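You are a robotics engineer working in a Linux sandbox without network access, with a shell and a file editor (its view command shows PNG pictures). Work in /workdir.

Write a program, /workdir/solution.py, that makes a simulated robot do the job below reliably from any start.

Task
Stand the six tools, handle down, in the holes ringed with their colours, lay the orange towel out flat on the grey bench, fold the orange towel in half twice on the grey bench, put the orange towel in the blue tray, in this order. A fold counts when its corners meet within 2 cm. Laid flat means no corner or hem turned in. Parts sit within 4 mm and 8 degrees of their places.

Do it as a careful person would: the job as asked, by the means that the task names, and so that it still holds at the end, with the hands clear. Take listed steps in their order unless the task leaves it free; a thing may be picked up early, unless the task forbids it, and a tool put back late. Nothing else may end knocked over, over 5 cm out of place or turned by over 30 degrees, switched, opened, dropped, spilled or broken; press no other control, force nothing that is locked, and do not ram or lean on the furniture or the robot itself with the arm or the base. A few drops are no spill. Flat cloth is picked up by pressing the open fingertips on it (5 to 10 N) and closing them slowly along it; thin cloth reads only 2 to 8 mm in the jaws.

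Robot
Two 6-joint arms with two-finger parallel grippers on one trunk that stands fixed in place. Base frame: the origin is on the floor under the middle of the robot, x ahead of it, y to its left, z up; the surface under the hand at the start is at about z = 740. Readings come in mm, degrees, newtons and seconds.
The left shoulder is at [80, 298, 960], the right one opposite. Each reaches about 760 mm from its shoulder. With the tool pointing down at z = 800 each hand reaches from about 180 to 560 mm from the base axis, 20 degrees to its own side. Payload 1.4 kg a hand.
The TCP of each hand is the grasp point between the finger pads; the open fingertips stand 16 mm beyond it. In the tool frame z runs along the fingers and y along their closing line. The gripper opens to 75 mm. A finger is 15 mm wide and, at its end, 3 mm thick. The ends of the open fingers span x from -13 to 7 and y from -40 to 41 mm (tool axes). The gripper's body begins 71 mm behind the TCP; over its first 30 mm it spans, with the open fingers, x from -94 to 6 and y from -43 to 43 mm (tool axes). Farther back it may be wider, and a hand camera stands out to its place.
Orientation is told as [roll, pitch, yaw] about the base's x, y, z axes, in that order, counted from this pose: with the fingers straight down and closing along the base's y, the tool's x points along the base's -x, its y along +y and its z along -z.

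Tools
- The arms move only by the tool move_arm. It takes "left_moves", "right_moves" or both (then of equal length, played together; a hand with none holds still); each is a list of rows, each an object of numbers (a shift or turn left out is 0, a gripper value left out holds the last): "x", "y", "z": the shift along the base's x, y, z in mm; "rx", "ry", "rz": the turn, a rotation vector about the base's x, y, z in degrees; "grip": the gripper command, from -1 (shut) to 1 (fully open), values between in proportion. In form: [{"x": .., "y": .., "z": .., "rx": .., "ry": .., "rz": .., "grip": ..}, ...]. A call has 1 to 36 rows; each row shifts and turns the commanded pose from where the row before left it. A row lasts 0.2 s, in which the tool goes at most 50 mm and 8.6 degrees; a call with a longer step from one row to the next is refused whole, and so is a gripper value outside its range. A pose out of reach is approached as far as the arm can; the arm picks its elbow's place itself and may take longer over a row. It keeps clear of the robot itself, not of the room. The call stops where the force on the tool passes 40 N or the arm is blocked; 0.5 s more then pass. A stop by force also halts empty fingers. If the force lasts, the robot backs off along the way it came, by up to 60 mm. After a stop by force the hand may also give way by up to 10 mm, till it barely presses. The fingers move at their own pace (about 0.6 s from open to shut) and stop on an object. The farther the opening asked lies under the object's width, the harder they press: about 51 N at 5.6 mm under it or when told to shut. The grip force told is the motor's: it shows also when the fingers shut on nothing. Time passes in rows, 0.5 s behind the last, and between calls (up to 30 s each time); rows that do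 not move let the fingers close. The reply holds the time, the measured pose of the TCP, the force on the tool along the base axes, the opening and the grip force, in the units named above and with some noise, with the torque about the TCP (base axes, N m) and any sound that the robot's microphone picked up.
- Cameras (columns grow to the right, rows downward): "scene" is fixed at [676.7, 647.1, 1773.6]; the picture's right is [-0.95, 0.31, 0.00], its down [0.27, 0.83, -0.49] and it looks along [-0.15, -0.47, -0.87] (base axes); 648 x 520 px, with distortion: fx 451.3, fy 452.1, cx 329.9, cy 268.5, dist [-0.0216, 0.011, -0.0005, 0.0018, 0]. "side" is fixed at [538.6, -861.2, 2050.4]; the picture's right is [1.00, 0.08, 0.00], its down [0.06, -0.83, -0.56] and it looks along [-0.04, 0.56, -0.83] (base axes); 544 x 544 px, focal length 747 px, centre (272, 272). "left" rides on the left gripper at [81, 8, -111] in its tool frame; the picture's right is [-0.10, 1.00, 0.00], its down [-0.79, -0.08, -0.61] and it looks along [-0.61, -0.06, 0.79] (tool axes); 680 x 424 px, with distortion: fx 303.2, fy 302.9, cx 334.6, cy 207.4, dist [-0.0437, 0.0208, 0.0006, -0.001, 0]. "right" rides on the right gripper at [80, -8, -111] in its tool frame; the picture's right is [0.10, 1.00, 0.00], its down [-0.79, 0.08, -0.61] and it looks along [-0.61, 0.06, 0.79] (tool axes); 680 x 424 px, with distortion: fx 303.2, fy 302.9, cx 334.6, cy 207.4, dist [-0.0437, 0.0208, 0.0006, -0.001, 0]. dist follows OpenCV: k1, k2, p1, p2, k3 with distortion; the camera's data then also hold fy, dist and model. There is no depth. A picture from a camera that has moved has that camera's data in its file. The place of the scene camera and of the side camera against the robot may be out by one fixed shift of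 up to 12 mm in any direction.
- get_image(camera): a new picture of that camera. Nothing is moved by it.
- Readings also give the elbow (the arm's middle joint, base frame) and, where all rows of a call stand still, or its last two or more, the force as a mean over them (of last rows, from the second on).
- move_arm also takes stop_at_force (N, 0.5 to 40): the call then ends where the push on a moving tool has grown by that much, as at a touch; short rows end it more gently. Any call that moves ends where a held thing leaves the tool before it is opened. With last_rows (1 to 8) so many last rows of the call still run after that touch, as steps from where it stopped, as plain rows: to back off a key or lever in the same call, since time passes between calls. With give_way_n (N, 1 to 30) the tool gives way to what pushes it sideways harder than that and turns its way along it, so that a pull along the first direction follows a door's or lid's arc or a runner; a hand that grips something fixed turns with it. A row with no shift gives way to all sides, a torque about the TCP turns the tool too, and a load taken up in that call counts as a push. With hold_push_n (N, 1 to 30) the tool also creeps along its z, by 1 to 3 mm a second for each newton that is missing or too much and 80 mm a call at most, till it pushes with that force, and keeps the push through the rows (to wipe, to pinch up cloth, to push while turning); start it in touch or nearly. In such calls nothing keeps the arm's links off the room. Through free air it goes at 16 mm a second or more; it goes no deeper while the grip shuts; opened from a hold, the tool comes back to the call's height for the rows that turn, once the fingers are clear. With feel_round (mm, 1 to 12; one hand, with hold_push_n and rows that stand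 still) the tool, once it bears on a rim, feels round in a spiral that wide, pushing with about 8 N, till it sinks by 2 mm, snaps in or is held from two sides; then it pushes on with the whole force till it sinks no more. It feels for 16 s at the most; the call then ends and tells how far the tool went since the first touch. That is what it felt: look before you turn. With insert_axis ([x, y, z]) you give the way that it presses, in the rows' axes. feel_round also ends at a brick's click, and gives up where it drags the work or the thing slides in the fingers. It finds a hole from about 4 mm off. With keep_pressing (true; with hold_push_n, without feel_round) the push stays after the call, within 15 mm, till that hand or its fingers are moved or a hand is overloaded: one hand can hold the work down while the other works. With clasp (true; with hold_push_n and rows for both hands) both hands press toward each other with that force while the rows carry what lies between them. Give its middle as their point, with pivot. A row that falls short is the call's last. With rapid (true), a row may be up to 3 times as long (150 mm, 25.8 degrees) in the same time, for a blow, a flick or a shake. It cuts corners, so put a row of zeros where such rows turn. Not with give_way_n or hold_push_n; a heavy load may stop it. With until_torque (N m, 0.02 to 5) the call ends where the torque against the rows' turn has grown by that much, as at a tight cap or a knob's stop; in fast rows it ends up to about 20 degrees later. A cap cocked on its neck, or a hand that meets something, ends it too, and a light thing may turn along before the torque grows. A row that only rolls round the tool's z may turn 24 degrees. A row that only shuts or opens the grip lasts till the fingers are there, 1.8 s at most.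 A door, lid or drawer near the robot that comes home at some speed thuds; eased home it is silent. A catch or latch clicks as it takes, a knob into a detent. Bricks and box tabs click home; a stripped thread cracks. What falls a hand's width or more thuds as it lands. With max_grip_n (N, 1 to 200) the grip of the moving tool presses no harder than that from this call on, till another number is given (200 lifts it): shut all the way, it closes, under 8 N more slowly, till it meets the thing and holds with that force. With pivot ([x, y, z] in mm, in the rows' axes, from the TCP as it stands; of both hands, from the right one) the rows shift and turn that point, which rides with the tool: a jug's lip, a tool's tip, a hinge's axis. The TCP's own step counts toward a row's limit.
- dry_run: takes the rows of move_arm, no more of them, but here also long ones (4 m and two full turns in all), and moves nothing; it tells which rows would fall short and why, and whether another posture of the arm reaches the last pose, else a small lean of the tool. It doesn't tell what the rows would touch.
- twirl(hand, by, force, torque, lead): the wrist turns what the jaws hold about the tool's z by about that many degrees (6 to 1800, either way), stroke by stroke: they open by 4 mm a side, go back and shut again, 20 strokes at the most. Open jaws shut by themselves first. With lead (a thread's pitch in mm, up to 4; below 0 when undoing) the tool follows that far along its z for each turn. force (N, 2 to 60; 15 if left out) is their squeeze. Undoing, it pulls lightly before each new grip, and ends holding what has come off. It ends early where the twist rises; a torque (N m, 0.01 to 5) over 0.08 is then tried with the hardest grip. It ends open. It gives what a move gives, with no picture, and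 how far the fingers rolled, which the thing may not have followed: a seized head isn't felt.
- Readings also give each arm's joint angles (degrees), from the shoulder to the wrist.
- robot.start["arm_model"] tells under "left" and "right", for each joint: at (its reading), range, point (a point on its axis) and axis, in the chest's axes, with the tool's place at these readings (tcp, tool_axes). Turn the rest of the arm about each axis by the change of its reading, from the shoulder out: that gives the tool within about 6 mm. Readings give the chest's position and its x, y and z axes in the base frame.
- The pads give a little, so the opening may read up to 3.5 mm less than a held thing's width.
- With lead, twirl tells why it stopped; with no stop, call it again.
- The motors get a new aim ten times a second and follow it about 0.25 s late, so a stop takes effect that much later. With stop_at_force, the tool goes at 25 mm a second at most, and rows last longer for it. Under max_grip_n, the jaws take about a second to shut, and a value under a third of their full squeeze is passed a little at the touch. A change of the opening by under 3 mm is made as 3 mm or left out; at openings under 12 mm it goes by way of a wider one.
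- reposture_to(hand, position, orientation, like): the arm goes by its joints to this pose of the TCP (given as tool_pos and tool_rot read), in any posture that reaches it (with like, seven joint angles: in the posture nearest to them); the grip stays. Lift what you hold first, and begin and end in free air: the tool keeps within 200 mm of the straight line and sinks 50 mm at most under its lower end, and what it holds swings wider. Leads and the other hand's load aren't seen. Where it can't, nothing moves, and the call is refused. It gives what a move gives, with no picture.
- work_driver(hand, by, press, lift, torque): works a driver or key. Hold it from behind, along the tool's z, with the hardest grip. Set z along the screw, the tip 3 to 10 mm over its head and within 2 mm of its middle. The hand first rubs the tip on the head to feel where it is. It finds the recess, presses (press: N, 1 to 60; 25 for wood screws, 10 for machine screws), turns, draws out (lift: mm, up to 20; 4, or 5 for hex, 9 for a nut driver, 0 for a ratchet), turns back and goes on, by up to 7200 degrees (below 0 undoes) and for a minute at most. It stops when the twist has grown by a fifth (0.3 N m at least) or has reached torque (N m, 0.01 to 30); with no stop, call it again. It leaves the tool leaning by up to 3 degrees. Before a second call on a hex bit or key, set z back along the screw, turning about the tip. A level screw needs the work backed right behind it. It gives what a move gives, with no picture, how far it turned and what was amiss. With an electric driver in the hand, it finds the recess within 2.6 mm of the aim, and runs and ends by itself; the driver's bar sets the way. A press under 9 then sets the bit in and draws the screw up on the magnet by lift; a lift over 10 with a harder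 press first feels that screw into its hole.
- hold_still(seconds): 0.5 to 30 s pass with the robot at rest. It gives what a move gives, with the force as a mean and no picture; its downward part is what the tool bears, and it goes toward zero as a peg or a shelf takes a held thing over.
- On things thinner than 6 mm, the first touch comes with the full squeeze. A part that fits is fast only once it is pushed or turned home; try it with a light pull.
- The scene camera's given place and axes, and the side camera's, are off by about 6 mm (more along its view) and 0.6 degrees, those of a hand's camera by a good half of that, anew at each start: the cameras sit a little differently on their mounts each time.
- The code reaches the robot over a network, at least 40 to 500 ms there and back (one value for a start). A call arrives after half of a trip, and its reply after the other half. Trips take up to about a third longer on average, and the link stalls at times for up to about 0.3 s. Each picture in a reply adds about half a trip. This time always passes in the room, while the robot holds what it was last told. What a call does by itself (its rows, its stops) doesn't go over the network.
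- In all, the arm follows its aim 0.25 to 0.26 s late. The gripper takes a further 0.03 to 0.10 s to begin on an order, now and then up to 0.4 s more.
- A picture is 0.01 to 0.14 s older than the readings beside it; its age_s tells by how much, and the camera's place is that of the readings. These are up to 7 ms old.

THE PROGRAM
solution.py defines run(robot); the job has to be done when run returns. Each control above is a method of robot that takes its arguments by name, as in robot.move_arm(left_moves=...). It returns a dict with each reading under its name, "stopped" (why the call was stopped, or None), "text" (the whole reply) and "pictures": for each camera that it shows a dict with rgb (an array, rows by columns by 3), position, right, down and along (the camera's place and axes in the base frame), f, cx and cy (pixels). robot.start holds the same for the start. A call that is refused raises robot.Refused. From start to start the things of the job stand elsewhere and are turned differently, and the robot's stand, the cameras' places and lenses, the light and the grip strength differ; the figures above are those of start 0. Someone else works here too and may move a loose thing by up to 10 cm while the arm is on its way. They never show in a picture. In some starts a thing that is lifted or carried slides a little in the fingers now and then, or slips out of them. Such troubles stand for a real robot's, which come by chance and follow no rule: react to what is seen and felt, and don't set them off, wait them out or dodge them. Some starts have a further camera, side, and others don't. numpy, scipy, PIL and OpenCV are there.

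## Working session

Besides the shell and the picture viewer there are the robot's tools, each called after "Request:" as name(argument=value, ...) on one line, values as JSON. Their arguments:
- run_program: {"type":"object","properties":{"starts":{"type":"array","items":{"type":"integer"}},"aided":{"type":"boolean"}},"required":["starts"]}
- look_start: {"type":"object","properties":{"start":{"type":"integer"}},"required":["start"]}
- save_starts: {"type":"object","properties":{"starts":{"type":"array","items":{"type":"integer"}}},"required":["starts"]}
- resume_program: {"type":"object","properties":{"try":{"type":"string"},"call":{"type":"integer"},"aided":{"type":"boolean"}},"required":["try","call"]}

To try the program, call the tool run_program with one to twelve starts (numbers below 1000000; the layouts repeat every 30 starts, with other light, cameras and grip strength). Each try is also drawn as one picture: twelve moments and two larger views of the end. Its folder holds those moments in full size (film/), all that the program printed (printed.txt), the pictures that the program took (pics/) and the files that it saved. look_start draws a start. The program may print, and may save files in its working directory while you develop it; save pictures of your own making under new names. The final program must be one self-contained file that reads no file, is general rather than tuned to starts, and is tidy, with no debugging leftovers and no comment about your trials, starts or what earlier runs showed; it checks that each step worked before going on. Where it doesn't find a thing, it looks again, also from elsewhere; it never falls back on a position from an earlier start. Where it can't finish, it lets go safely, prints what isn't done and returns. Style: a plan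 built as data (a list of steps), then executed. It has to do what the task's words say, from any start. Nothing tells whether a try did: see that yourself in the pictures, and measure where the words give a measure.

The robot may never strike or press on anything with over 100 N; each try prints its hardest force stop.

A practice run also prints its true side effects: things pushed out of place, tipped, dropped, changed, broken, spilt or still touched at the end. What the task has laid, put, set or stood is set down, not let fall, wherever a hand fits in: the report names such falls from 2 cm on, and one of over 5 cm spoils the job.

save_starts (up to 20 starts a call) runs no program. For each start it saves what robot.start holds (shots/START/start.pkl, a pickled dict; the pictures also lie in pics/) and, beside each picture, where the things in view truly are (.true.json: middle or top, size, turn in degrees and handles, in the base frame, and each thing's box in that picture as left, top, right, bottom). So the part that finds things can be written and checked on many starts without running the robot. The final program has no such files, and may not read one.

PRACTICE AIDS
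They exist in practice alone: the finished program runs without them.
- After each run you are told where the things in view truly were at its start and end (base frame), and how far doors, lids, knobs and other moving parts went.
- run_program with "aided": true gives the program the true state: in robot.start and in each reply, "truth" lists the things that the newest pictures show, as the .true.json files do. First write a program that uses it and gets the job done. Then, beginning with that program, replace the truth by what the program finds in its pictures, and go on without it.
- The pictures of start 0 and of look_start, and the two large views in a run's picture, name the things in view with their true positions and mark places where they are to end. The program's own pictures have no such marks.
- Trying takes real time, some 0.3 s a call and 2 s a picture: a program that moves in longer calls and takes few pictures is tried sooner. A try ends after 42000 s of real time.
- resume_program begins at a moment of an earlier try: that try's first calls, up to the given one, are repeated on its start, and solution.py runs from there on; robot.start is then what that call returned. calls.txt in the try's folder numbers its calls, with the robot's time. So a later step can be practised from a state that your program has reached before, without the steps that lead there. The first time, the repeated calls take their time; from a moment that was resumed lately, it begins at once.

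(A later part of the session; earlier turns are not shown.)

```bash
cd /workdir; cat dev/src/40_arms.py dev/src/50_survey.py
```

```text
# ---------------------------------------------------------------- arms

FULL_OPENING = 75.0
FINGERTIPS = np.array([[5.8, -39.0, 13.5], [5.8, 39.0, 13.5]])
# How far the command must lead each joint before it moves, upward and downward in angle.
FRICTION = np.array([[0.3, 1.5, 0.85, 1.3, 1.1, 0.85], [-0.3, -1.45, -1.35, -1.3, -1.1, -0.85]])
GEAR_PLAY = np.array([0.25, 0.0, 0.0, 0.0, 0.1, 0.1])
STIFFNESS = np.array([80.0, 80.0, 80.0, 10.0, 10.0, 10.0])  # N m for one radian
WRIST_LEAD = np.array([0.0, 0.0, 0.0, 0.6, 0.6, 0.6])  # rows by which the slow wrist is led
# Spread of an arm's errors: six joint offsets, the camera's shift and turn, the wrist's sag.
ARM_ERROR_SPREAD = np.array([1.0, 1.0, 1.2, 2.0, 2.0, 2.0, 3.5, 3.5, 3.5, 0.35, 0.35, 0.35, 0.4])

# Cuts through a finger: tool z, the x of its slanting edge, its thickness.
FINGER_CUTS = ((16, -7, 3), (-10, -29, 9), (-32, -49, 15), (-42, -65, 19), (-55, -95, 24), (-70, -97, 27))


def box_corners(low, high):
    return np.array([[x, y, z] for x in (low[0], high[0]) for y in (low[1], high[1]) for z in (low[2], high[2])], float)


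def gripper_parts(opening):
    """Convex parts of the hand, each by its corners in the tool's frame."""
    parts = [box_corners((-94, -43, -101), (6, 43, -71)), box_corners((-80, -35, -200), (-8, 35, -101)), box_corners((72, -20, -134), (96, 20, -109))]
    for side in (-1, 1):
        cuts = [[(x, side * (opening / 2 + y), z) for x in (7, edge) for y in (0, thickness)] for z, edge, thickness in FINGER_CUTS]
        parts += [np.array(a + b, float) for a, b in zip(cuts, cuts[1:])]
    return parts


@lru_cache(maxsize=None)
def gripper_points(opening, count=5):
    """Points all over the hand, in the tool's frame."""
    pairs = [(a, b) for part in gripper_parts(opening) for k, a in enumerate(part) for b in part[k + 1:]]
    return np.unique(np.round([a + s * (b - a) for a, b in pairs for s in np.linspace(0, 1, count)]), axis=0)


def body_of(side, pose, opening):
    """Centres and radii of balls that cover the hand and its arm."""
    q = inverse(side, *pose)
    (shoulder, elbow, pitch, wrist), _ = arm_chain(side, q)
    crook = elbow + rz(q[0]) @ ry(q[1] + q[2]) @ [-60, 0, 0]
    motor = wrist + rz(q[0]) @ ry(q[1:4].sum()) @ [-66, 0, 0]
    links = [(shoulder + elbow) / 2, elbow, *np.linspace(crook, pitch, 5), wrist, motor]
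    hand = pose[0] + gripper_points(5 * round(opening / 5), 3) @ pose[1].T
    return np.vstack([links, hand]), np.append([35, 45, 40, 36, 36, 38, 50, 42, 46], np.zeros(len(hand)))


class Arm:
    """One arm: what it reads, what it was told, and its calibration."""

    def __init__(self, name, start):
        self.name, self.side = name, SIDES[name]
        self.errors = np.zeros(len(ARM_ERROR_SPREAD))
        self.q, self.way = None, np.zeros(6)
        self.read(start)
        self.aim = self.q.copy()
        p, R = forward(self.side, self.q)
        C, axes = camera_pose(start['pictures'][name])
        self.given_mount = R.T @ (C - p), R.T @ axes

    def read(self, reply):
        R = Rotation.from_euler('xyz', reply[self.name + '_tool_rot'], degrees=True).as_matrix() @ hand_axes(0)
        self.note(inverse(self.side, np.array(reply[self.name + '_tool_pos']), R))
        self.width, self.posture = reply[self.name + '_gripper_width'], list(reply[self.name + '_joint angles'])
        self.force = np.array(reply.get(self.name + '_mean force', reply[self.name + '_ft_force']))

    def read_picture(self, picture):
        C, axes = camera_pose(picture)
        R = axes @ self.given_mount[1].T
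        self.note(inverse(self.side, C - R @ self.given_mount[0], R))

    def note(self, q):
        if self.q is not None:
            self.way = np.clip(self.way + (q - self.q) / np.maximum(GEAR_PLAY, 0.2), -1, 1)
        self.q = q

    def true_joints(self, q, way=0.0, errors=None):
        errors = self.errors if errors is None else errors
        reach = UPPER_ARM * np.sin(np.radians(q[1])) + FOREARM * np.sin(np.radians(q[1] + q[2] - ELBOW_BEND))
        sag = np.array([0, 0.0013 * (reach - 300), 0, (0.9 + errors[12]) * np.sin(np.radians(q[1:4].sum())), 0, 0])
        return q + errors[:6] + sag - GEAR_PLAY * way

    def joints_for(self, pose):
        q = inverse(self.side, *pose)
        return 2 * q - self.true_joints(q)

    def slack(self, pose):
        q = self.joints_for(pose)
        return slack(q) if q[2] > ELBOW_BEND + 3 else q[2] - 24 - length(forward(self.side, self.true_joints(q))[0] - pose[0]) / 3

    @property
    def pose(self):
        return forward(self.side, self.true_joints(self.q, self.way))

    def mount(self, errors=None):
        return nudged(self.given_mount, (self.errors if errors is None else errors)[6:12])

    def camera(self, pose=None, errors=None):
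        (p, R), (C, axes) = pose or self.pose, self.mount(errors)
        return p + R @ C, R @ axes

    def tool_for(self, camera):
        C, axes = self.mount()
        R = camera[1] @ axes.T
        return camera[0] - R @ C, R

    def hide_gripper(self, view):
        """Marks the fingers and the gripper's body as not to be read in this hand's picture."""
        half = self.width / 2
        parts = [[(x, y, z) for x, z in ((9, -69), (-90, -69), (9, -90)) for y in (-60, 60)]]
        for s in (-1, 1):
            parts.append([(x, s * (half + y), z) for x, z, thick in ((8, 17, 4), (-5, 17, 4), (8, -8, 7), (-22, -8, 7)) for y in (-0.5, thick)])
            parts.append([(x, s * (half + y), z) for x, z, thick in ((8, -8, 7), (-22, -8, 7), (9, -50, 19), (9, -70, 21), (-72, -70, 21))
                          for y in (-0.5, thick)])
        for part in parts:
            hull = cv2.convexHull(np.round(view.project(part, self.mount())).astype(np.int32))
            cv2.fillConvexPoly(view.free, hull, 0)
        view.free = cv2.erode(view.free, np.ones((3, 3)))

    def lean_for(self, q, force):
        """How far the command must lie beyond the joints for the tool to push with this force."""
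        return np.degrees(np.degrees(jacobian(self.side, q)[:3].T @ force / 1000) / STIFFNESS)

    def aims(self, track):
        """Commands, one for each row, that take the joints along a track in spite of their friction."""
        where, lead, out = self.q.copy(), np.clip(self.aim - self.q, FRICTION[1], FRICTION[0]), []
        for k, q in enumerate(track):
            step = q - where
            moves = abs(step) > 0.12
            lead = np.where(moves, np.where(step > 0, FRICTION[0], FRICTION[1]), lead)
            where = np.where(moves, q, where)
            out.append(where + lead + WRIST_LEAD * (track[min(k + 1, len(track) - 1)] - q))
        return out


def pose_between(a, b, share):
    return a[0] + share * (b[0] - a[0]), turn(share * turn_of(b[1] @ a[1].T)) @ a[1]


class Rig:
    """Both arms and all cameras."""

    def __init__(self, robot):
        self.robot = robot
        self.arms = {name: Arm(name, robot.start) for name in SIDES}
        self.left, self.right = self.arms['left'], self.arms['right']
        self.fixed = {name: camera_pose(p) for name, p in robot.start['pictures'].items() if name not in SIDES}
        self.stopped = None

    def other(self, arm):
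        return self.right if arm is self.left else self.left

    def look(self, name):
        picture = self.robot.get_image(camera=name)['pictures'][name]
        if name in self.fixed:
            return View(name, picture, self.fixed[name])
        arm = self.arms[name]
        arm.read_picture(picture)
        view = View(name, picture, arm.camera())
        view.joints = arm.q, arm.way
        arm.hide_gripper(view)
        return view

    def play(self, aims, grips=None, rest=0, **options):
        """Sends joint commands, a list for each arm, as rows; grips lists an opening (mm) or None for each of them.

        Commands that the robot finds out of reach are left out."""
        grips, count = grips or {}, len(next(iter(aims.values())))
        rows, owners = {arm: [] for arm in aims}, []
        last = {arm: forward(arm.side, arm.aim) for arm in aims}
        for k in range(count):
            poses = {arm: forward(arm.side, aims[arm][k]) for arm in aims}
            steps = {arm: np.append(poses[arm][0] - last[arm][0], turn_of(poses[arm][1] @ last[arm][1].T)) for arm in aims}
            parts = 1 + int(max(max(length(s[:3]) / 49, length(s[3:]) / 8.5) for s in steps.values()) / (3 if options.get('rapid') else 1))
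            for arm in aims:
                row = dict(zip(('x', 'y', 'z', 'rx', 'ry', 'rz'), (steps[arm] / parts).tolist()))
                if arm in grips and grips[arm][k] is not None:
                    row['grip'] = float(np.clip(2 * grips[arm][k] / FULL_OPENING - 1, -1, 1))
                rows[arm] += [row] * parts
            last, owners = poses, owners + [k] * parts
        for first in range(0, len(owners) + rest, 36):
            reply = self.robot.move_arm(**{arm.name + '_moves': (rows[arm] + [{}] * rest)[first:first + 36] for arm in aims}, **options)
            self.take(reply)
            short = [int(number) for key in reply if 'out of reach' in key for number in re.findall(r'\d+', str(reply[key]))[:1]]
            if self.stopped or short:
                break
        for arm in aims:
            arm.aim = arm.q.copy() if self.stopped or short else aims[arm][-1]
        if short and not self.stopped:
            for arm in aims:
                self.restate(arm)
            k = owners[min(first + min(short), len(owners)) - 1] + 2
            if k < count:
                return self.play({arm: aims[arm][k:] for arm in aims}, {arm: grips[arm][k:] for arm in grips}, rest, **options)
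        return not self.stopped

    def take(self, reply):
        self.stopped = reply['stopped']
        for arm in self.arms.values():
            arm.read(reply)

    def restate(self, arm):
        """Rows only tell changes; this gives an arm's command anew as a whole."""
        p, R = forward(arm.side, arm.aim)
        angles = Rotation.from_matrix(R @ hand_axes(0).T).as_euler('xyz', degrees=True)
        try:
            self.take(self.robot.reposture_to(hand=arm.name, position=p.tolist(), orientation=angles.tolist(), like=arm.posture))
        except self.robot.Refused as refusal:
            print('The %s arm keeps its command: %s' % (arm.name, refusal))
            LOG('TROUBLE refused', refusal)

    def tracks(self, paths, speed, straight=True):
        """Joint tracks, row by row, through the waypoints of each arm; all arms pass their waypoints together, with no speed given one in each row."""
        poses = {arm: [arm.pose, *path] for arm, path in paths.items()}
        joints = {arm: np.array([arm.joints_for(pose) for pose in poses[arm]]) for arm in paths}
        rows = np.max([[1 + int(max(length(b[0] - a[0]) / (0.2 * speed), length(turn_of(b[1] @ a[1].T)) / 6.5, abs(step).max() / 7)) if speed else 1
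                        for a, b, step in zip(poses[arm], poses[arm][1:], np.diff(joints[arm], axis=0))] for arm in paths], axis=0)
        legs = [(k, (row + 1) / count) for k, count in enumerate(rows) for row in range(count)]
        return {arm: [arm.joints_for(pose_between(poses[arm][k], poses[arm][k + 1], s)) if straight else q[k] + s * (q[k + 1] - q[k]) for k, s in legs]
                for arm, q in joints.items()}

    def move(self, paths, speed=160.0, straight=True, openings=None, rest=1, push=None):
        """Moves the arms through their waypoints, setting the openings at the outset and pushing as told all along."""
        aims, options = {}, {} if speed else {'rapid': True}
        for arm, track in self.tracks(paths, speed, straight).items():
            track = [np.clip(q, [-170, -80, 20, -86, -86, -116], [170, 115, 172, 86, 86, 116]) for q in track]
            aims[arm] = [a + (0 if push is None else arm.lean_for(q, push)) for a, q in zip(arm.aims(track), track)]
        grips = {arm: [opening] * len(aims[arm]) for arm, opening in (openings or {}).items()}
        return self.play(aims, grips, rest, **options)

    def grip(self, arms, openings, rest=0, **options):
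        """Takes the fingers through a list of openings, one for each row, with the arms at rest."""
        return self.play({arm: [arm.aim] * len(openings) for arm in arms}, {arm: openings for arm in arms}, rest, **options)

    def settle(self, goals, tolerance=1.5, point=np.zeros(3), weights=(1, 1, 1), tries=5, swing=True):
        """Works the joints free of their friction until a point of each tool is at its goal; tells the largest miss."""
        for attempt in range(tries + 1):
            aims, worst = {}, 0.0
            for arm, goal in goals.items():
                p, R = arm.pose
                miss = np.append((goal[0] + goal[1] @ point - p - R @ point) * weights, turn_of(goal[1] @ R.T))
                worst = max(worst, length(miss[:3]))
                if length(miss[:3]) < tolerance and length(miss[3:]) < 1.5 + tolerance / 2:
                    continue
                J = jacobian(arm.side, arm.q)
                J[:3] = (J[:3] + np.radians(np.cross(J[3:].T, R @ point)).T) * np.array(weights)[:, None]
                free, scale = np.array([swing] + [True] * 5), np.array([1, 1, 1, 0.6, 0.6, 0.6])
                for _ in range(2):
                    A = J * scale[:, None] * free
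                    step = np.linalg.solve(A.T @ A + np.diag([0.6, 0.6, 0.6, 0.05, 0.05, 0.02]), A.T @ (miss * scale))
                    free = abs(step) > [0.12, 0.15, 0.15, 0.05, 0.05, 0.3]
                lead = arm.aim - arm.q
                needed = np.where(step > 0, FRICTION[0], FRICTION[1]) * 0.9
                needed = np.where(lead / needed > 0.75, lead, needed)
                aims[arm] = [arm.q + np.where(free, step + needed, 0.6 * lead)]
            if not aims or attempt == tries:
                break
            self.play(aims, rest=2)
        return worst


# ---------------------------------------------------------------- what stands on the bench

PLATFORM = (0, 0, 828), (168, 435, 35)  # middle and half size of the slab that the arms stand on
TRAY_HALF, TRAY_WALL, TRAY_TOP, TRAY_FLOOR = np.array([150.0, 120.0]), 6.0, 30.0, 4.0


def box_gap(points, centre, half):
    outside = abs(points - centre) - half
    return length(np.maximum(outside, 0)) + np.minimum(outside.max(-1), 0)


def tool_gap(points, handle):
    end, axis = handle
    s = np.clip((points - end) @ axis, 0, TOOL_LENGTH)
    return length(points - end - np.outer(s, axis)) - np.where(s > HANDLE_LENGTH + 15, HEAD_RADIUS, HANDLE_RADIUS)


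def level_pose(xy, yaw):
    return at_height(xy, BENCH), rz(yaw)


class Fixture:
    """A rigid thing with a frame of its own, which pictures of its edges keep up to date."""
    middle = np.zeros(3)

    def __init__(self, pose):
        self.pose = pose

    @property
    def yaw(self):
        return heading(self.pose[1][:, 0])

    def to_base(self, points):
        return self.pose[0] + np.asarray(points, float) @ self.pose[1].T

    def to_local(self, points):
        return (np.asarray(points, float) - self.pose[0]) @ self.pose[1]

    def placed(self, pose):
        return chain(self.pose, pose)

    def anchor(self, view, guesses=()):
        """The thing's frame as the view shows it, or None; it is sought where it was and at the guessed frames."""
        trials = [(self.pose, 3.0, 0.5, (6, 4, 3, 2)), (self.pose, 4.0, 0.5, (16, 10, 6, 4, 3, 2))]
        trials += [(guess, 12.0, 1.5, (12, 8, 5, 3, 2)) for guess in guesses]
        best = (None, None, 0, 0.0)
        for frame, shift, twist, reaches in trials:
            fit = fit_camera(view, chain(undo(frame), view.pose), np.repeat([shift, twist], 3), self.edges, reaches)
            best = max(best, fit, key=lambda f: f[2])
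            if best[3] > 0.85:
                break
        pose, _, agree, share = best
        frame = chain(view.pose, undo(pose)) if agree >= 22 and share > 0.5 else None
        LOG('   anchor', type(self).__name__, view.name, agree, share, frame and frame[0] + frame[1] @ self.middle - self.to_base(self.middle))
        if frame and agree >= 50:
            R = rz(heading(frame[1][:, 0]))
            self.pose = frame[0] + (frame[1] - R) @ self.middle, R
        return frame


class Board(Fixture):
    """The board: which tool belongs in which notch, and where the tools lie that do not stand yet."""

    def __init__(self, pose, notches):
        super().__init__(pose)
        self.notches = notches
        self.lying = {colour: self.in_notch(colour) for colour in COLOURS}

    def in_notch(self, colour):
        return np.array([NOTCH_X[self.notches[colour]], HANDLE_END_Y, NOTCH_Z]), np.array([0.0, -1.0, 0.0])

    def edges(self, eye):
        return board_edges(eye, self.lying)

    def gap(self, points, but=None):
        points = self.to_local(points)
        return np.min([box_gap(points, (0, 0, 0), (*BOARD_HALF, BOARD_TOP))] + [box_gap(points, (-40, y, 0), (130, 4, RAIL_TOP)) for y in RAIL_Y]
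                      + [tool_gap(points, handle) for colour, handle in self.lying.items() if colour != but], axis=0)


class Stand(Fixture):
    """The stand, in the frame that the board has while the stand is at its place on it."""
    middle = np.array([STAND_X, 0.0, STAND_TOP])

    def __init__(self, pose, rings):
        super().__init__(pose)
        self.rings, self.filled = rings, set()

    def hole(self, colour):
        return hole_place(self.rings[colour])

    def in_hole(self, colour):
        return self.hole(colour) - HOLE_DEPTH * UP, UP

    def edges(self, eye):
        return stand_edges(eye, self.rings)

    def gap(self, points):
        points = self.to_local(points)
        return np.min([box_gap(points, (STAND_X, 0, 0), (*STAND_HALF, STAND_TOP))] + [tool_gap(points, self.in_hole(c)) for c in self.filled], axis=0)


class Tray(Fixture):
    """The tray, in a frame on the bench under its middle, x along its length."""

    @property
    def corners(self):
        return rectangle(self.pose[0], self.yaw, TRAY_HALF)

    def gap(self, points):
        points = self.to_local(points)
        wall = abs(box_gap(points[:, :2], 0, TRAY_HALF - TRAY_WALL / 2)) - TRAY_WALL / 2
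        return np.maximum(wall, points[:, 2] - TRAY_TOP)


class Scene:
    """The robot and all that is known about the bench."""

    def __init__(self, robot):
        self.rig = Rig(robot)
        self.board = self.stand = self.tray = None
        self.workplace = np.array([260.0, 0.0])  # the middle of the flat towel's near hem
        self.tray_moved = np.zeros(3)  # the shift and turn that the robot has given the tray
        self.towel = None  # its corners, while it lies flat or folded
        self.pickups = 0  # how often it was taken up as a heap
        self.holds = {}  # for each hand with cloth, its axes while the cloth runs from it along the base's x

    def gap(self, points, but=None):
        """How far each point is from the rigid things on the bench."""
        return np.min([self.board.gap(points, but)] + [thing.gap(points) for thing in (self.stand, self.tray) if thing and thing is not but], axis=0)

    def clearance(self, points, but=None):
        """The least distance of these points from the bench and the rigid things on it."""
        return min(points[:, 2].min() - BENCH, self.gap(points, but).min())

    def room(self, arm, pose, opening, other=None, but=None):
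        """The least distance of an arm from the things, the robot and the other arm; the fingertips may touch the bench."""
        centres, radii = body_of(arm.side, pose, opening)
        gaps = np.minimum(self.gap(centres, but), box_gap(centres, *PLATFORM))
        behind_tips = (centres - pose[0]) @ pose[1][:, 2] < -20
        room = min((gaps - radii).min(), centres[behind_tips, 2].min() - BENCH)
        if other is not None:
            others, sizes = body_of(-arm.side, other, 45)
            apart = cdist(centres, others) - radii[:, None] - sizes
            room = min(room, apart.min() - 6, apart[1:4].min() - 20, apart[:, 1:4].min() - 20)
        return room


# ---------------------------------------------------------------- finding the board and calibrating on it

def viewing_pose(arm, target, distance, yaw, roll=0.0):
    """A hand pose that shows the target in the free upper half of the picture, as nearly from above as the arm allows."""
    for lean in range(0, 70, 4):
        R = hand_axes(yaw, lean, roll)
        pose = target - distance * R @ unit([-0.43, 0, 0.9]) - R @ arm.mount()[0], R
        if arm.slack(pose) > 6 and pose[0][0] > 200 and pose[0][2] > BENCH + 120:
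            return pose
    return None


def sight_board(view, board, stand):
    """The camera's pose against the untouched board from this picture alone, with its information matrix, or None."""
    marks = {c: np.array([end + s * axis for s in np.linspace(8, HANDLE_LENGTH - 8, 8)] + [stand.hole(c) + 10 * along(a) for a in range(0, 360, 60)])
             for c, (end, axis) in board.lying.items() if c != 'black'}
    pose = align_colours(view, chain(undo(board.pose), view.pose), marks)
    for spread, reaches in (((10.0, 1.5), (8, 5, 3) if view.name in SIDES else (4, 3)), ((30.0, 4.0), (3, 2))):
        pose, information, agree, share = fit_camera(view, pose, np.repeat(spread, 3), lambda eye: np.hstack([board.edges(eye), stand.edges(eye)]), reaches)
    LOG('  sight', view.name, agree, share)
    return (pose, information) if agree > 70 and share > 0.7 else None


def calibrate(rig, place, sightings, fingertips):
    """Fits the board's place, the arms' errors and the fixed cameras to all sightings of the board at once."""
    names = list(rig.arms) + list(rig.fixed)
    spreads = [ARM_ERROR_SPREAD if name in rig.arms else np.repeat([6.0, 0.5], 3) for name in names]
    cuts = np.cumsum([3] + [len(s) for s in spreads])[:-1]
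    floor = np.diag(np.repeat([0.7, 0.15], 3) ** 2)
    weights = [np.linalg.cholesky(np.linalg.inv(3 * np.linalg.inv(information) + floor)).T for _, _, information in sightings]

    def misfit(x):
        place, *errors = np.split(x, cuts)
        errors, trial = dict(zip(names, errors)), undo(level_pose(place, place[2]))
        out = [x[3:] / np.concatenate(spreads)]
        for (view, seen, _), weight in zip(sightings, weights):
            e = errors[view.name]
            if view.name in rig.arms:
                arm = rig.arms[view.name]
                pose = chain(trial, arm.camera(forward(arm.side, arm.true_joints(*view.joints, e)), e))
            else:
                pose = chain(trial, nudged(view.pose, e))
            out.append(weight @ np.append(pose[0] - seen[0], turn_of(pose[1] @ seen[1].T)))
        for view, tips in fingertips:
            out.append((view.project(FINGERTIPS, rig.arms[view.name].mount(errors[view.name])) - tips).ravel() / 0.8)
        return np.concatenate(out)

    solved = least_squares(misfit, np.append(place, np.zeros(sum(map(len, spreads)))), loss='soft_l1', f_scale=2.0, max_nfev=25)
    misses = length(solved.fun[len(solved.x) - 3:][:6 * len(sightings)].reshape(-1, 6))
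    if misses.max() > 8 and len(sightings) > 6:
        return calibrate(rig, place, [s for s, miss in zip(sightings, misses) if miss < misses.max()], fingertips)
    place, *errors = np.split(solved.x, cuts)
    return level_pose(place, place[2]), dict(zip(names, errors)), solved.fun


def rest_pose(arm):
    """Raised at its own side, out of the cameras' and the other arm's way."""
    return np.array([260.0, 400.0 * arm.side, 1020.0]), hand_axes(25 * arm.side, 20)


def look_at(rig, arm, target, distance, swerve=0.0):
    """A picture of the target from above by this hand, or None if it is out of the arm's range."""
    pose = viewing_pose(arm, target, distance, heading(target - arm_base(arm.side)) + swerve)
    if pose is None:
        return None
    rig.move({arm: [raised(arm.pose, max(pose[0][2] - arm.pose[0][2], 0)), (at_height(pose[0], max(pose[0][2], BENCH + 215)), pose[1])]}, straight=False, rest=4)
    return rig.look(arm.name)


def withdraw(rig):
    """Raises both hands and takes them to their rest."""
    rig.move({arm: [raised(arm.pose, max(BENCH + 215 - arm.pose[0][2], 0))] for arm in rig.arms.values()}, rest=0)
    rig.move({arm: [rest_pose(arm)] for arm in rig.arms.values()}, straight=False, rest=3)


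# Looks at the board by each hand: the place along it, the distance, the hand's heading and its roll.
SURVEY_SHOTS = {'left': ((-20, 330, 0, 0), (20, 260, -45, 10), (60, 250, 30, -12), (-60, 260, 85, 0), (10, 250, 70, -25), (0, 280, 110, 15)),
                'right': ((-20, 430, 55, 0), (30, 380, 25, 20), (0, 380, 95, -10), (-30, 420, 75, 15), (0, 400, 45, -15), (20, 330, 65, 5))}


def locate_board(rig):
    """The rough frame of the board, from the fixed cameras and, if need be, from several places of the left hand."""
    views = [rig.look(name) for name in list(rig.fixed) + ['left']]
    for xy in ((430, 280), (430, 80), (560, 400), None):
        place, yaw, score = max((search_board(view) for view in views), key=lambda found: found[2])
        if score > 0.45 or xy is None and score > 0.3:
            return level_pose(place, yaw), views
        views += [view for view in [xy and look_at(rig, rig.left, at_height(xy, BENCH), 400)] if view]
    raise Failure('the tool board is not in view')


def survey(scene):
    """Finds the board, reads its colours, looks at it from several sides with each hand, and calibrates."""
    rig = scene.rig
    rig.move({arm: [rest_pose(arm)] for arm in rig.arms.values()}, straight=False, openings=dict.fromkeys(rig.arms.values(), FULL_OPENING), rest=3)
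    for attempt in range(3):
        frame, views = locate_board(rig)
        for arm in (rig.right, rig.left):
            for x, distance, yaw, roll in SURVEY_SHOTS[arm.name]:
                pose = viewing_pose(arm, frame[0] + frame[1] @ [x, 0, NOTCH_Z], distance - 25 * attempt, yaw + 7 * attempt, roll)
                if pose is not None:
                    rig.move({arm: [pose]}, straight=False, rest=4)
                    views.append(rig.look(arm.name))
            if arm is rig.right:
                rig.move({arm: [rest_pose(arm)]}, straight=False)
        if learn_from(scene, views) or attempt == 2 and scene.board:
            return
        withdraw(rig)
    raise Failure('the tool board cannot be made out')


def learn_from(scene, views):
    """Reads the colours' order and calibrates; tells whether each hand saw the board often enough."""
    rig = scene.rig
    found = [(view, *search_board(view)) for view in views if view.name == 'left']
    place = np.median([(*xy, yaw) for _, xy, yaw, _ in found], axis=0)
    amounts = sum(score * (length(xy - place[:2]) < 25) * read_colours(view, xy, yaw) for view, xy, yaw, score in found)
    board, stand = Board(level_pose(place, place[2]), assign_colours(amounts[:, :6])), Stand(None, assign_colours(amounts[:, 6:]))
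    sightings = [(view, *seen) for view in views for seen in [sight_board(view, board, stand)] if seen]
    counts = [sum(view.name == name for view, _, _ in sightings) for name in SIDES]
    if counts[0] < 2:
        return False
    fingertips = []
    for arm in rig.arms.values():
        own = [view for view in views if view.name == arm.name]
        tips = find_fingertips(own) if len(own) > 3 else None
        if tips is not None and length(tips - own[0].project(FINGERTIPS, arm.given_mount)).max() < 30:
            fingertips.append((own[0], tips))
    board.pose, errors, fun = calibrate(rig, place, sightings, fingertips)
    stand.pose, scene.board, scene.stand = board.pose, board, stand
    for name, error in errors.items():
        if name in rig.arms:
            rig.arms[name].errors = error
        else:
            rig.fixed[name] = nudged(rig.fixed[name], error)
    LOG('survey', len(views), ''.join(v.name[0] for v, _, _ in sightings), len(fingertips), board.pose[0], board.yaw, 'cost', (fun ** 2).sum(), len(fun), errors)
    return min(counts) >= 3
```

```bash
cd /workdir; cat dev/src/65_reach.py dev/src/68_finding.py
```

```text
# ---------------------------------------------------------------- choosing poses and ways that are clear

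ROOM_WANTED, SLACK_WANTED = 9.0, 7.0


def tips_at(point, R):
    """The pose in which the ends of the fingers are at this point, with their lowest corner at its height."""
    return point - 16 * R[:, 2] + 7 * abs(R[2, 0]) * UP, R


def tips_of(pose):
    return pose[0] - tips_at(np.zeros(3), pose[1])[0]


def yaw_of(R):
    """The heading that the hand has once it is set upright."""
    return wrap(heading((swing_onto(R[:, 2], -UP) @ R)[:, 1]) - 90)


def cheapest(scene, arm, options, opening, other, lifts=(0,), but=None):
    """The cost and pose of the best of the options (cost, pose); want of reach or room, at each of the lifts, adds to the cost."""
    best = (np.inf, None)
    for cost, pose in sorted(options, key=lambda option: option[0]):
        if cost >= best[0]:
            break
        cost += 10 * max(SLACK_WANTED - min(arm.slack(raised(pose, lift)) for lift in lifts), 0) ** 1.5 + 6 * max(abs(arm.joints_for(pose)[4]) - 55, 0)
        if cost < best[0]:
            cost += 6 * max(ROOM_WANTED - min(scene.room(arm, raised(pose, lift), opening, other, but) for lift in lifts), 0) ** 1.5
            best = min(best, (cost, pose), key=lambda b: b[0])
    return best


def nearest_pose(scene, arm, point, R, opening, other=None, last=None):
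    """The cost and pose with the fingertips at the point that is turned least from R, and from the last one, yet in reach and clear."""
    out, options = heading(point - arm_base(arm.side)), []
    for lean in range(-16, 90, 8):
        for roll in (0, -15, 15, -30, 30):
            tilt = turn(roll * along(out)) @ turn(-lean * along(out + 90))
            for swerve in range(-90, 91, 15):
                axes = tilt @ rz(swerve) @ R
                change = 0 if last is None else np.degrees(np.arccos(np.clip((np.trace(axes @ last.T) - 1) / 2, -1, 1)))
                options.append((abs(swerve) + 0.5 * abs(lean) + 0.8 * abs(roll) + 0.3 * change, tips_at(point, axes)))
    return cheapest(scene, arm, options, opening, other)


def free_pose(scene, arm, *wish):
    cost, pose = nearest_pose(scene, arm, *wish)
    if cost > 400:
        raise Failure('the %s hand has no room or reach there' % arm.name)
    return pose


def holds_cloth(arm):
    return 1.0 < arm.width < 22


def find_way(scene, goals, openings):
    """The room to spare and the waypoints of a way that is high and wide enough to be clear."""
    rig = scene.rig
    widths = {arm: max(arm.width, openings.get(arm, 0)) for arm in goals}
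    best = (-np.inf, None)
    for height, apart in ((70, 0), (70, 50), (130, 0), (130, 60), (200, 0), (200, 100), (270, 0), (270, 140)):
        paths = {arm: [] for arm in goals}
        for arm, goal in goals.items():
            other = rig.other(arm)
            for pose, beside in ((arm.pose, other.pose), (goal, goals.get(other, other.pose))):
                tips = tips_of(pose)
                away = apart * along(heading(tips - tips_of(beside))) * (length(tips - tips_of(beside)) < 350)
                paths[arm].append(nearest_pose(scene, arm, at_height(tips + away, max(tips[2], BENCH + height)), pose[1], widths[arm])[1])
            paths[arm].append(goal)
        poses = {arm: [forward(arm.side, arm.true_joints(q)) for q in track] for arm, track in rig.tracks(paths, 160, straight=False).items()}
        rooms = [min(scene.room(arm, poses[arm][k], widths[arm], poses[rig.other(arm)][k] if len(goals) > 1 else rig.other(arm).pose) for arm in goals)
                 for k in range(len(next(iter(poses.values()))))]
        best = max(best, (min(rooms) - min(rooms[0], rooms[-1], 2 * ROOM_WANTED), paths), key=lambda b: b[0])
        if best[0] > -3:
            break
    LOG('   travel', height, apart, best[0], min(rooms))
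    return best


def travel(scene, goals, openings=None, rest=3):
    """Takes hands to their goals; if there is no clear way, empty hands first go to their rest, one after the other."""
    rig, openings = scene.rig, openings or {}
    spare, paths = find_way(scene, goals, openings)
    idle = [arm for arm in rig.arms.values() if not holds_cloth(arm)]
    while spare < -12 and idle:
        ways = {arm: find_way(scene, {arm: rest_pose(arm)}, {}) for arm in idle}
        arm = max(idle, key=lambda arm: ways[arm][0])
        idle.remove(arm)
        rig.move(ways[arm][1], straight=False, rest=2)
        spare, paths = find_way(scene, goals, openings)
    if spare < -25:
        raise Failure('there is no clear way for the arms')
    if not rig.move(paths, straight=False, openings=openings, rest=rest) or rest and any(length(arm.pose[0] - goal[0]) > 70 for arm, goal in goals.items()):
        raise Failure('an arm does not get through')


def free_poses(scene, places, last):
    """Free poses for hands that are to be at their places at the same time; last gives both hands' poses before."""
    poses = dict(last)
    for checked in (False, True) if len(places) > 1 else (True,):
        for arm, place in places.items():
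            poses[arm] = free_pose(scene, arm, *place, arm.width, poses[scene.rig.other(arm)] if checked else None, last[arm][1])
    return poses


def carry(scene, ways, speed=130.0, rest=1):
    """Takes the fingertips straight through points, each with the axes that the hand should have there."""
    rig = scene.rig
    last = {arm: arm.pose for arm in rig.arms.values()}
    ways = {arm: [(tips_of(arm.pose), arm.pose[1])] + way for arm, way in ways.items()}
    paths = {arm: [] for arm in ways}
    for k in range(1, len(next(iter(ways.values())))):
        steps = 1 + bool(speed) * int(max(max(length(way[k][0] - way[k - 1][0]) / 110, length(turn_of(way[k][1] @ way[k - 1][1].T)) / 40) for way in ways.values()))
        for share in np.arange(1, steps + 1) / steps:
            last = free_poses(scene, {arm: pose_between(way[k - 1], way[k], share) for arm, way in ways.items()}, last)
            for arm in ways:
                paths[arm].append(last[arm])
    LOG('   carry', {arm.name[0]: ' '.join('%d/%d/%d/%d' % (yaw_of(p[1]), np.degrees(np.arccos(np.clip(-p[1][2, 2], -1, 1))), arm.slack(p), scene.room(arm, p, arm.width, paths[rig.other(arm)][k] if len(paths) > 1 else None)) for k, p in enumerate(path)) for arm, path in paths.items()})
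    return rig.move(paths, speed, rest=rest)


# ---------------------------------------------------------------- finding the towel and the tray

WHOLE_BENCH = (130, -640), (900, 480)
Tip = namedtuple('Tip', 'point inward flaw')
ROUNDED, SHAPELESS = 0.8, 1.0  # the flaws of a mere end of the outline, and of a place within it
BALL = np.vstack([box_corners(-np.ones(3), np.ones(3)) * 0.66, 1.15 * np.eye(3), -1.15 * np.eye(3)])


def disc(radius):
    return cv2.getStructuringElement(cv2.MORPH_ELLIPSE, (2 * int(radius) + 1,) * 2)


def grown(mask, radius):
    return cv2.dilate(mask.astype(np.uint8), disc(radius)) > 0


def largest_patch(mask):
    count, labels, stats, _ = cv2.connectedComponentsWithStats(mask.astype(np.uint8))
    return labels == 1 + stats[1:, cv2.CC_STAT_AREA].argmax() if count > 1 else mask


def over_area(view, low, high):
    """The pixels whose rays come down on this part of the bench."""
    height, width = view.free.shape
    ground = view.on_level(4.0 * np.stack(np.meshgrid(np.arange(width // 4), np.arange(height // 4)), -1) + 2, BENCH)[..., :2]
    inside = ((ground > low) & (ground < high)).all(-1)
    return (cv2.resize(inside.astype(np.uint8), (width, height), interpolation=cv2.INTER_NEAREST) > 0) & (view.free > 0)


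def patches_like(core, amount, least, floor, alike, area):
    """The patches that reach into the area and have the least share of the core's amount of colour, against what lies around the core."""
    if core.sum() < 120:
        return np.zeros_like(core)
    full, around = np.median(amount[core]), max(np.percentile(amount[grown(core, 20) & ~grown(core, 4)], 35), floor)
    mask = (amount > around + least * (full - around)) & alike
    mask = cv2.morphologyEx(cv2.morphologyEx(mask.astype(np.uint8), cv2.MORPH_OPEN, disc(1)), cv2.MORPH_CLOSE, disc(2))
    count, labels = cv2.connectedComponents(mask)
    strong = np.bincount(labels[area & (amount > 0.7 * full)], minlength=count)
    return (strong[labels] > 25 + 0.03 * np.bincount(labels.ravel())[labels]) & (mask > 0)


def mark_things(view):
    """Notes in the view which pixels show the towel and which the tray."""
    red, green, blue = cv2.GaussianBlur(view.rgb.astype(np.float32), (0, 0), 0.7).transpose(2, 0, 1)
    warmth, redness = (red - blue) / (red + green + blue + 15), (red - green) / (red - blue + 1e-3)
    area = over_area(view, (190, -420), (820, 330))
    core = largest_patch(~grown(~(area & (warmth > 0.27) & (red > 45) & (abs(redness - 0.66) < 0.13)), 2))
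    shade = np.median(redness[core]) if core.any() else 0
    view.towel = patches_like(core, warmth, 0.36, -0.03, (redness > shade - 0.11) & (redness < shade + 0.32), area)
    area = over_area(view, WHOLE_BENCH[0], (900, 100))
    view.tray = patches_like(largest_patch(area & (warmth < -0.13) & (abs(redness - 0.45) < 0.25)), -warmth, 0.28, -0.08, abs(redness - 0.45) < 0.5, area)


def look(scene, name):
    """A view with the towel and the tray marked in it, and all but the tray that may stand before them hidden."""
    view = scene.rig.look(name)
    beside_fingers = view.free > 0
    middle, half = np.array(PLATFORM)
    parts = [box_corners((-60, y, 793), (middle[0] + half[0] + 6, y + 110, 868)) for y in range(-440, 440, 110)]
    for arm in scene.rig.arms.values():
        centres, radii = body_of(arm.side, arm.pose, arm.width)
        balls = [centre + (radius + 8) * BALL for centre, radius in zip([arm_base(arm.side), *centres[:9]], [50, *radii[:9]])]
        parts += [np.vstack(pair) for pair in zip(balls, balls[1:])]
        if arm.name != name:
            hand = gripper_parts(arm.width) + [box_corners((-30, -10, -190), (90, 10, -125))]
            parts += [(arm.pose[0] + part[:, None] @ arm.pose[1].T + 7 * BALL).reshape(-1, 3) for part in hand]
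    view.hide(parts)
    mark_things(view)
    view.hide([scene.stand.to_base(box_corners((STAND_X - 15, -100, 0), (STAND_X + 15, 100, STAND_TOP + TOOL_LENGTH - HOLE_DEPTH + 5)))])
    board = view.covered_by([scene.board.to_base(box_corners((-175, -115, 0), (175, 115, BOARD_TOP + 2))),
                             scene.board.to_base(box_corners((-174, -85, 0), (100, 85, 42))),
                             scene.stand.to_base(box_corners((STAND_X - 32, -109, 0), (STAND_X + 32, 109, STAND_TOP + 3)))])
    view.free[board & ~view.covered_by([scene.board.to_base(board_outline(5))])] = 0
    # the fingers and the board shine orange beside the towel, so only a wide patch on the board counts
    wide = cv2.morphologyEx(view.towel.astype(np.uint8), cv2.MORPH_OPEN, disc(min(22 * view.focal[0] / length(view.pose[0] - scene.board.pose[0]), 30)))
    view.towel &= beside_fingers & (~board | (wide > 0))
    return view


def overview(scene, arms):
    """Views from the fixed cameras, and from these hands raised at their own sides."""
    middle = at_height(scene.workplace + [190, 0], BENCH)
    goals = {}
    for arm in arms:
        R = hand_axes(-62 * arm.side, 3)
        goals[arm] = middle - 500 * R @ unit([-0.54, 0, 0.84]) - R @ arm.mount()[0], R
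    travel(scene, goals, dict.fromkeys(arms, FULL_OPENING), rest=4)
    return [look(scene, name) for name in [arm.name for arm in arms] + list(scene.rig.fixed)]


def rim_of(view, mask, other):
    """Pixel places on the mask's outline where nothing else stands before it."""
    contours = cv2.findContours(mask.astype(np.uint8), cv2.RETR_EXTERNAL, cv2.CHAIN_APPROX_NONE)[0]
    uv = np.vstack([np.zeros((0, 2), int)] + [contour[::2, 0] for contour in contours])
    clear = cv2.erode(((view.free > 0) & ~other).astype(np.uint8), disc(3), borderValue=0)
    return uv[clear[uv[:, 1], uv[:, 0]] > 0] + 0.5


def rectangle(middle, yaw, half):
    """Corners, counter-clockwise from the one that is near and left at yaw 0."""
    return middle[:2] + np.array([[-1, 1], [-1, -1], [1, -1], [1, 1]]) * half @ rz(yaw)[:2, :2].T


def frame_yaw(corners):
    """The heading of a rectangle's sides, within a quarter turn of the base's x."""
    return wrap(heading(corners[2] + corners[3] - corners[0] - corners[1]), 180)


def sizes_of(corners):
    """The lengths of the near, right, far and left side."""
    return length(np.roll(corners, -1, 0) - corners)


def outside_sides(corners, points):
    """How far each point lies outside each side of a convex outline."""
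    sides = unit(np.roll(corners, -1, 0) - corners)
    normals = sides[:, ::-1] * [1, -1]
    return points[..., :2] @ normals.T - (corners * normals).sum(1)


def fit_slab(rims, corners, heights, firmness):
    """Fits the four corners of a slab that lies on the bench to its rims, given as pairs of a view and pixel places.

    heights gives its height at each side, and firmness how well it keeps its shape.
    Also tells what length of each side was seen, and how much of the rims near it agrees."""
    grounds = [np.vstack([view.on_level(uv, BENCH + z)[:, :2] for view, uv in rims if len(uv)] + [np.zeros((0, 2))]) for z in (1, 31)]
    first = corners - corners.mean(0)

    def misses(corners):
        low, high = (outside_sides(corners, ground) for ground in grounds)
        return np.minimum(low, low + (high - low) * (np.array(heights) - 1) / 30)

    def misfit(x, near, scale, guess):
        corners = x[3:].reshape(4, 2) + x[:2] + first @ rz(x[2])[:2, :2].T
        miss = misses(corners)[near].max(1) / scale
        return np.concatenate([np.sign(miss) * np.sqrt(np.log1p(miss ** 2)), (x[:3] - guess) / [25, 25, 8], x[3:] * firmness])

    x = np.concatenate([corners.mean(0), np.zeros(9)])
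    guess = x[:3].copy()
    for scale in (10, 4, 2):
        near = abs(misses(corners).max(1)) < 4 * scale
        x = least_squares(misfit, x, args=(near, scale, guess), max_nfev=20).x
        corners = x[3:].reshape(4, 2) + x[:2] + first @ rz(x[2])[:2, :2].T
    miss = misses(corners)
    agree = abs(miss.max(1)) < 6
    seen = [8.0 * len(np.unique(grounds[0][agree & (miss.argmax(1) == k)] @ unit(corners[(k + 1) % 4] - corners[k]) // 8)) for k in range(4)]
    return corners, np.array(seen), agree.sum() / max((abs(miss.max(1)) < 45).sum(), 1)


def creases_in(view):
    """The pixels of the towel at which its shading changes sharply: at ridges, and at hems that lie on it."""
    inner = cv2.erode((view.towel & (view.free > 0)).astype(np.uint8), disc(3), borderValue=0).astype(np.float32)
    level = np.log(view.rgb.astype(np.float32).sum(2) + 10)
    fine, coarse = (cv2.GaussianBlur(level * inner, (0, 0), s) / (cv2.GaussianBlur(inner, (0, 0), s) + 1e-6) for s in (1.5, 4.5))
    return abs(fine - coarse) * inner > 0.06


class Footprint:
    """Where on a level the views show a thing, and where they show that there is none of it.

    Unknown things may stand before the fixed cameras, so these count only where no hand sees the bench."""

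    def __init__(self, views, masks, z):
        self.plan = plan = Plan(*WHOLE_BENCH, 2.0)
        shown, self.bare, self.creased, settled = np.zeros((4, *plan.shape), bool)
        for view, mask in sorted(zip(views, masks), key=lambda pair: pair[0].name not in SIDES):
            here = plan.lay(view, mask.astype(np.float32), z) > 0.5
            clear = plan.lay(view, view.free * ~grown(view.towel & ~mask, 2), z) > 0.99
            shown |= here
            if view.name in SIDES:
                self.creased |= plan.lay(view, creases_in(view).astype(np.float32), z) > 0.5
                self.bare |= clear & ~here
                settled |= clear
            else:
                self.bare |= clear & ~here & ~settled
        covered = shown & ~self.bare
        self.covered = covered & largest_patch(grown(cv2.erode(covered.astype(np.uint8), disc(3)), 11))
        self.cells = plan.xy[self.covered]
        self.area = len(self.cells) * plan.cell ** 2

    def creased_within(self, corners, margin):
        """The creased area that lies more than the margin inside an outline."""
        return (outside_sides(corners, self.plan.xy[self.creased]).max(1) < -margin).sum() * self.plan.cell ** 2

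    def lack_at(self, corners):
        """How far each corner lies out on the bare bench."""
        return cdist(corners, self.plan.xy[~self.bare]).min(1)

    def end_toward(self, outward, near=None):
        """The middle of the outline's end in a heading, as a tip; near restricts it to the surroundings of a point."""
        cells = self.cells if near is None else self.cells[length(self.cells - near[:2]) < 130]
        if len(cells) < 100:
            raise Failure('the towel is not in view')
        out = cells @ along(outward)[:2]
        middle = cells[out > out.max() - 14].mean(0)
        point = cells[(length(cells - middle) - 0.9 * out).argmin()]
        return Tip(at_height(point, BENCH), heading(cells[length(cells - point) < 40].mean(0) - point), ROUNDED)

    def tip_near(self, point, within):
        return min((tip for tip in self.tips() if length(tip.point - point) < within), key=lambda tip: length(tip.point - point), default=None)

    def box(self):
        """The least rectangle about the thing, or None."""
        if len(self.cells) < 1000:
            return None
        middle, size, yaw = cv2.minAreaRect(self.cells.astype(np.float32))
        return rectangle(np.array(middle), wrap(yaw, 90), np.array(size if abs(wrap(yaw, 180)) < 45 else size[::-1]) / 2)

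    def tips(self):
        """The outline's tips, each as its place, the heading into the cloth, and how unlike a free square corner it is."""
        plan, rim = self.plan, self.covered & grown(self.bare, 1)
        filled = self.covered + 0.5 * (~self.covered & ~self.bare)
        near, far = (cv2.filter2D(filled, -1, disc(r / plan.cell) / disc(r / plan.cell).sum()) for r in (20, 46))
        share = np.where(rim, near + far, 9) / 2
        found = []
        while share.min() < 0.41 and len(found) < 8:
            cell = np.unravel_index(share.argmin(), share.shape)
            away = plan.xy - plan.xy[cell]
            distance = length(away)
            share[distance < 36] = 9
            tip = self.covered & (distance < 44)
            flaw = abs(near[cell] - 0.27) + abs(far[cell] - 0.26) + 0.4 * self.creased[tip].mean()
            if tip.sum() > 0.09 * (distance < 44).sum():
                found.append(Tip(at_height(plan.xy[cell], BENCH), heading(away[tip].mean(0)), flaw))
        return found


def towel_footprint(views, z=BENCH + 4):
    return Footprint(views, [view.towel for view in views], z)


def fit_towel(views, corners, heights, firmness=0.1):
    return fit_slab([(view, rim_of(view, view.towel, view.tray)) for view in views if view.name in SIDES], corners, heights, firmness)


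def fit_tray(scene, views):
    """Takes the tray's place from the views if they show it; tells whether they do."""
    rims = [(view, rim_of(view, view.tray, view.towel)) for view in views]
    guesses = [(scene.tray.pose[0], scene.tray.yaw)] if scene.tray else []
    box = Footprint(views, [view.tray for view in views], BENCH + TRAY_TOP / 2).box()
    if box is not None:
        guesses += [(box.mean(0), heading(box[3] - box[0]) + quarter) for quarter in (0, 90)]
    for middle, yaw in guesses:
        corners, seen, share = fit_slab(rims, rectangle(middle, yaw, TRAY_HALF), [TRAY_TOP] * 4, 0.6)
        LOG('   tray', ''.join(view.name[0] for view in views), corners.mean(0), heading(corners[3] - corners[0]), seen, share)
        if share > 0.65 and seen[::2].sum() > 70 and seen[1::2].sum() > 70:
            scene.tray = Tray(level_pose(corners.mean(0), frame_yaw(corners)))
            return True
    return False
```

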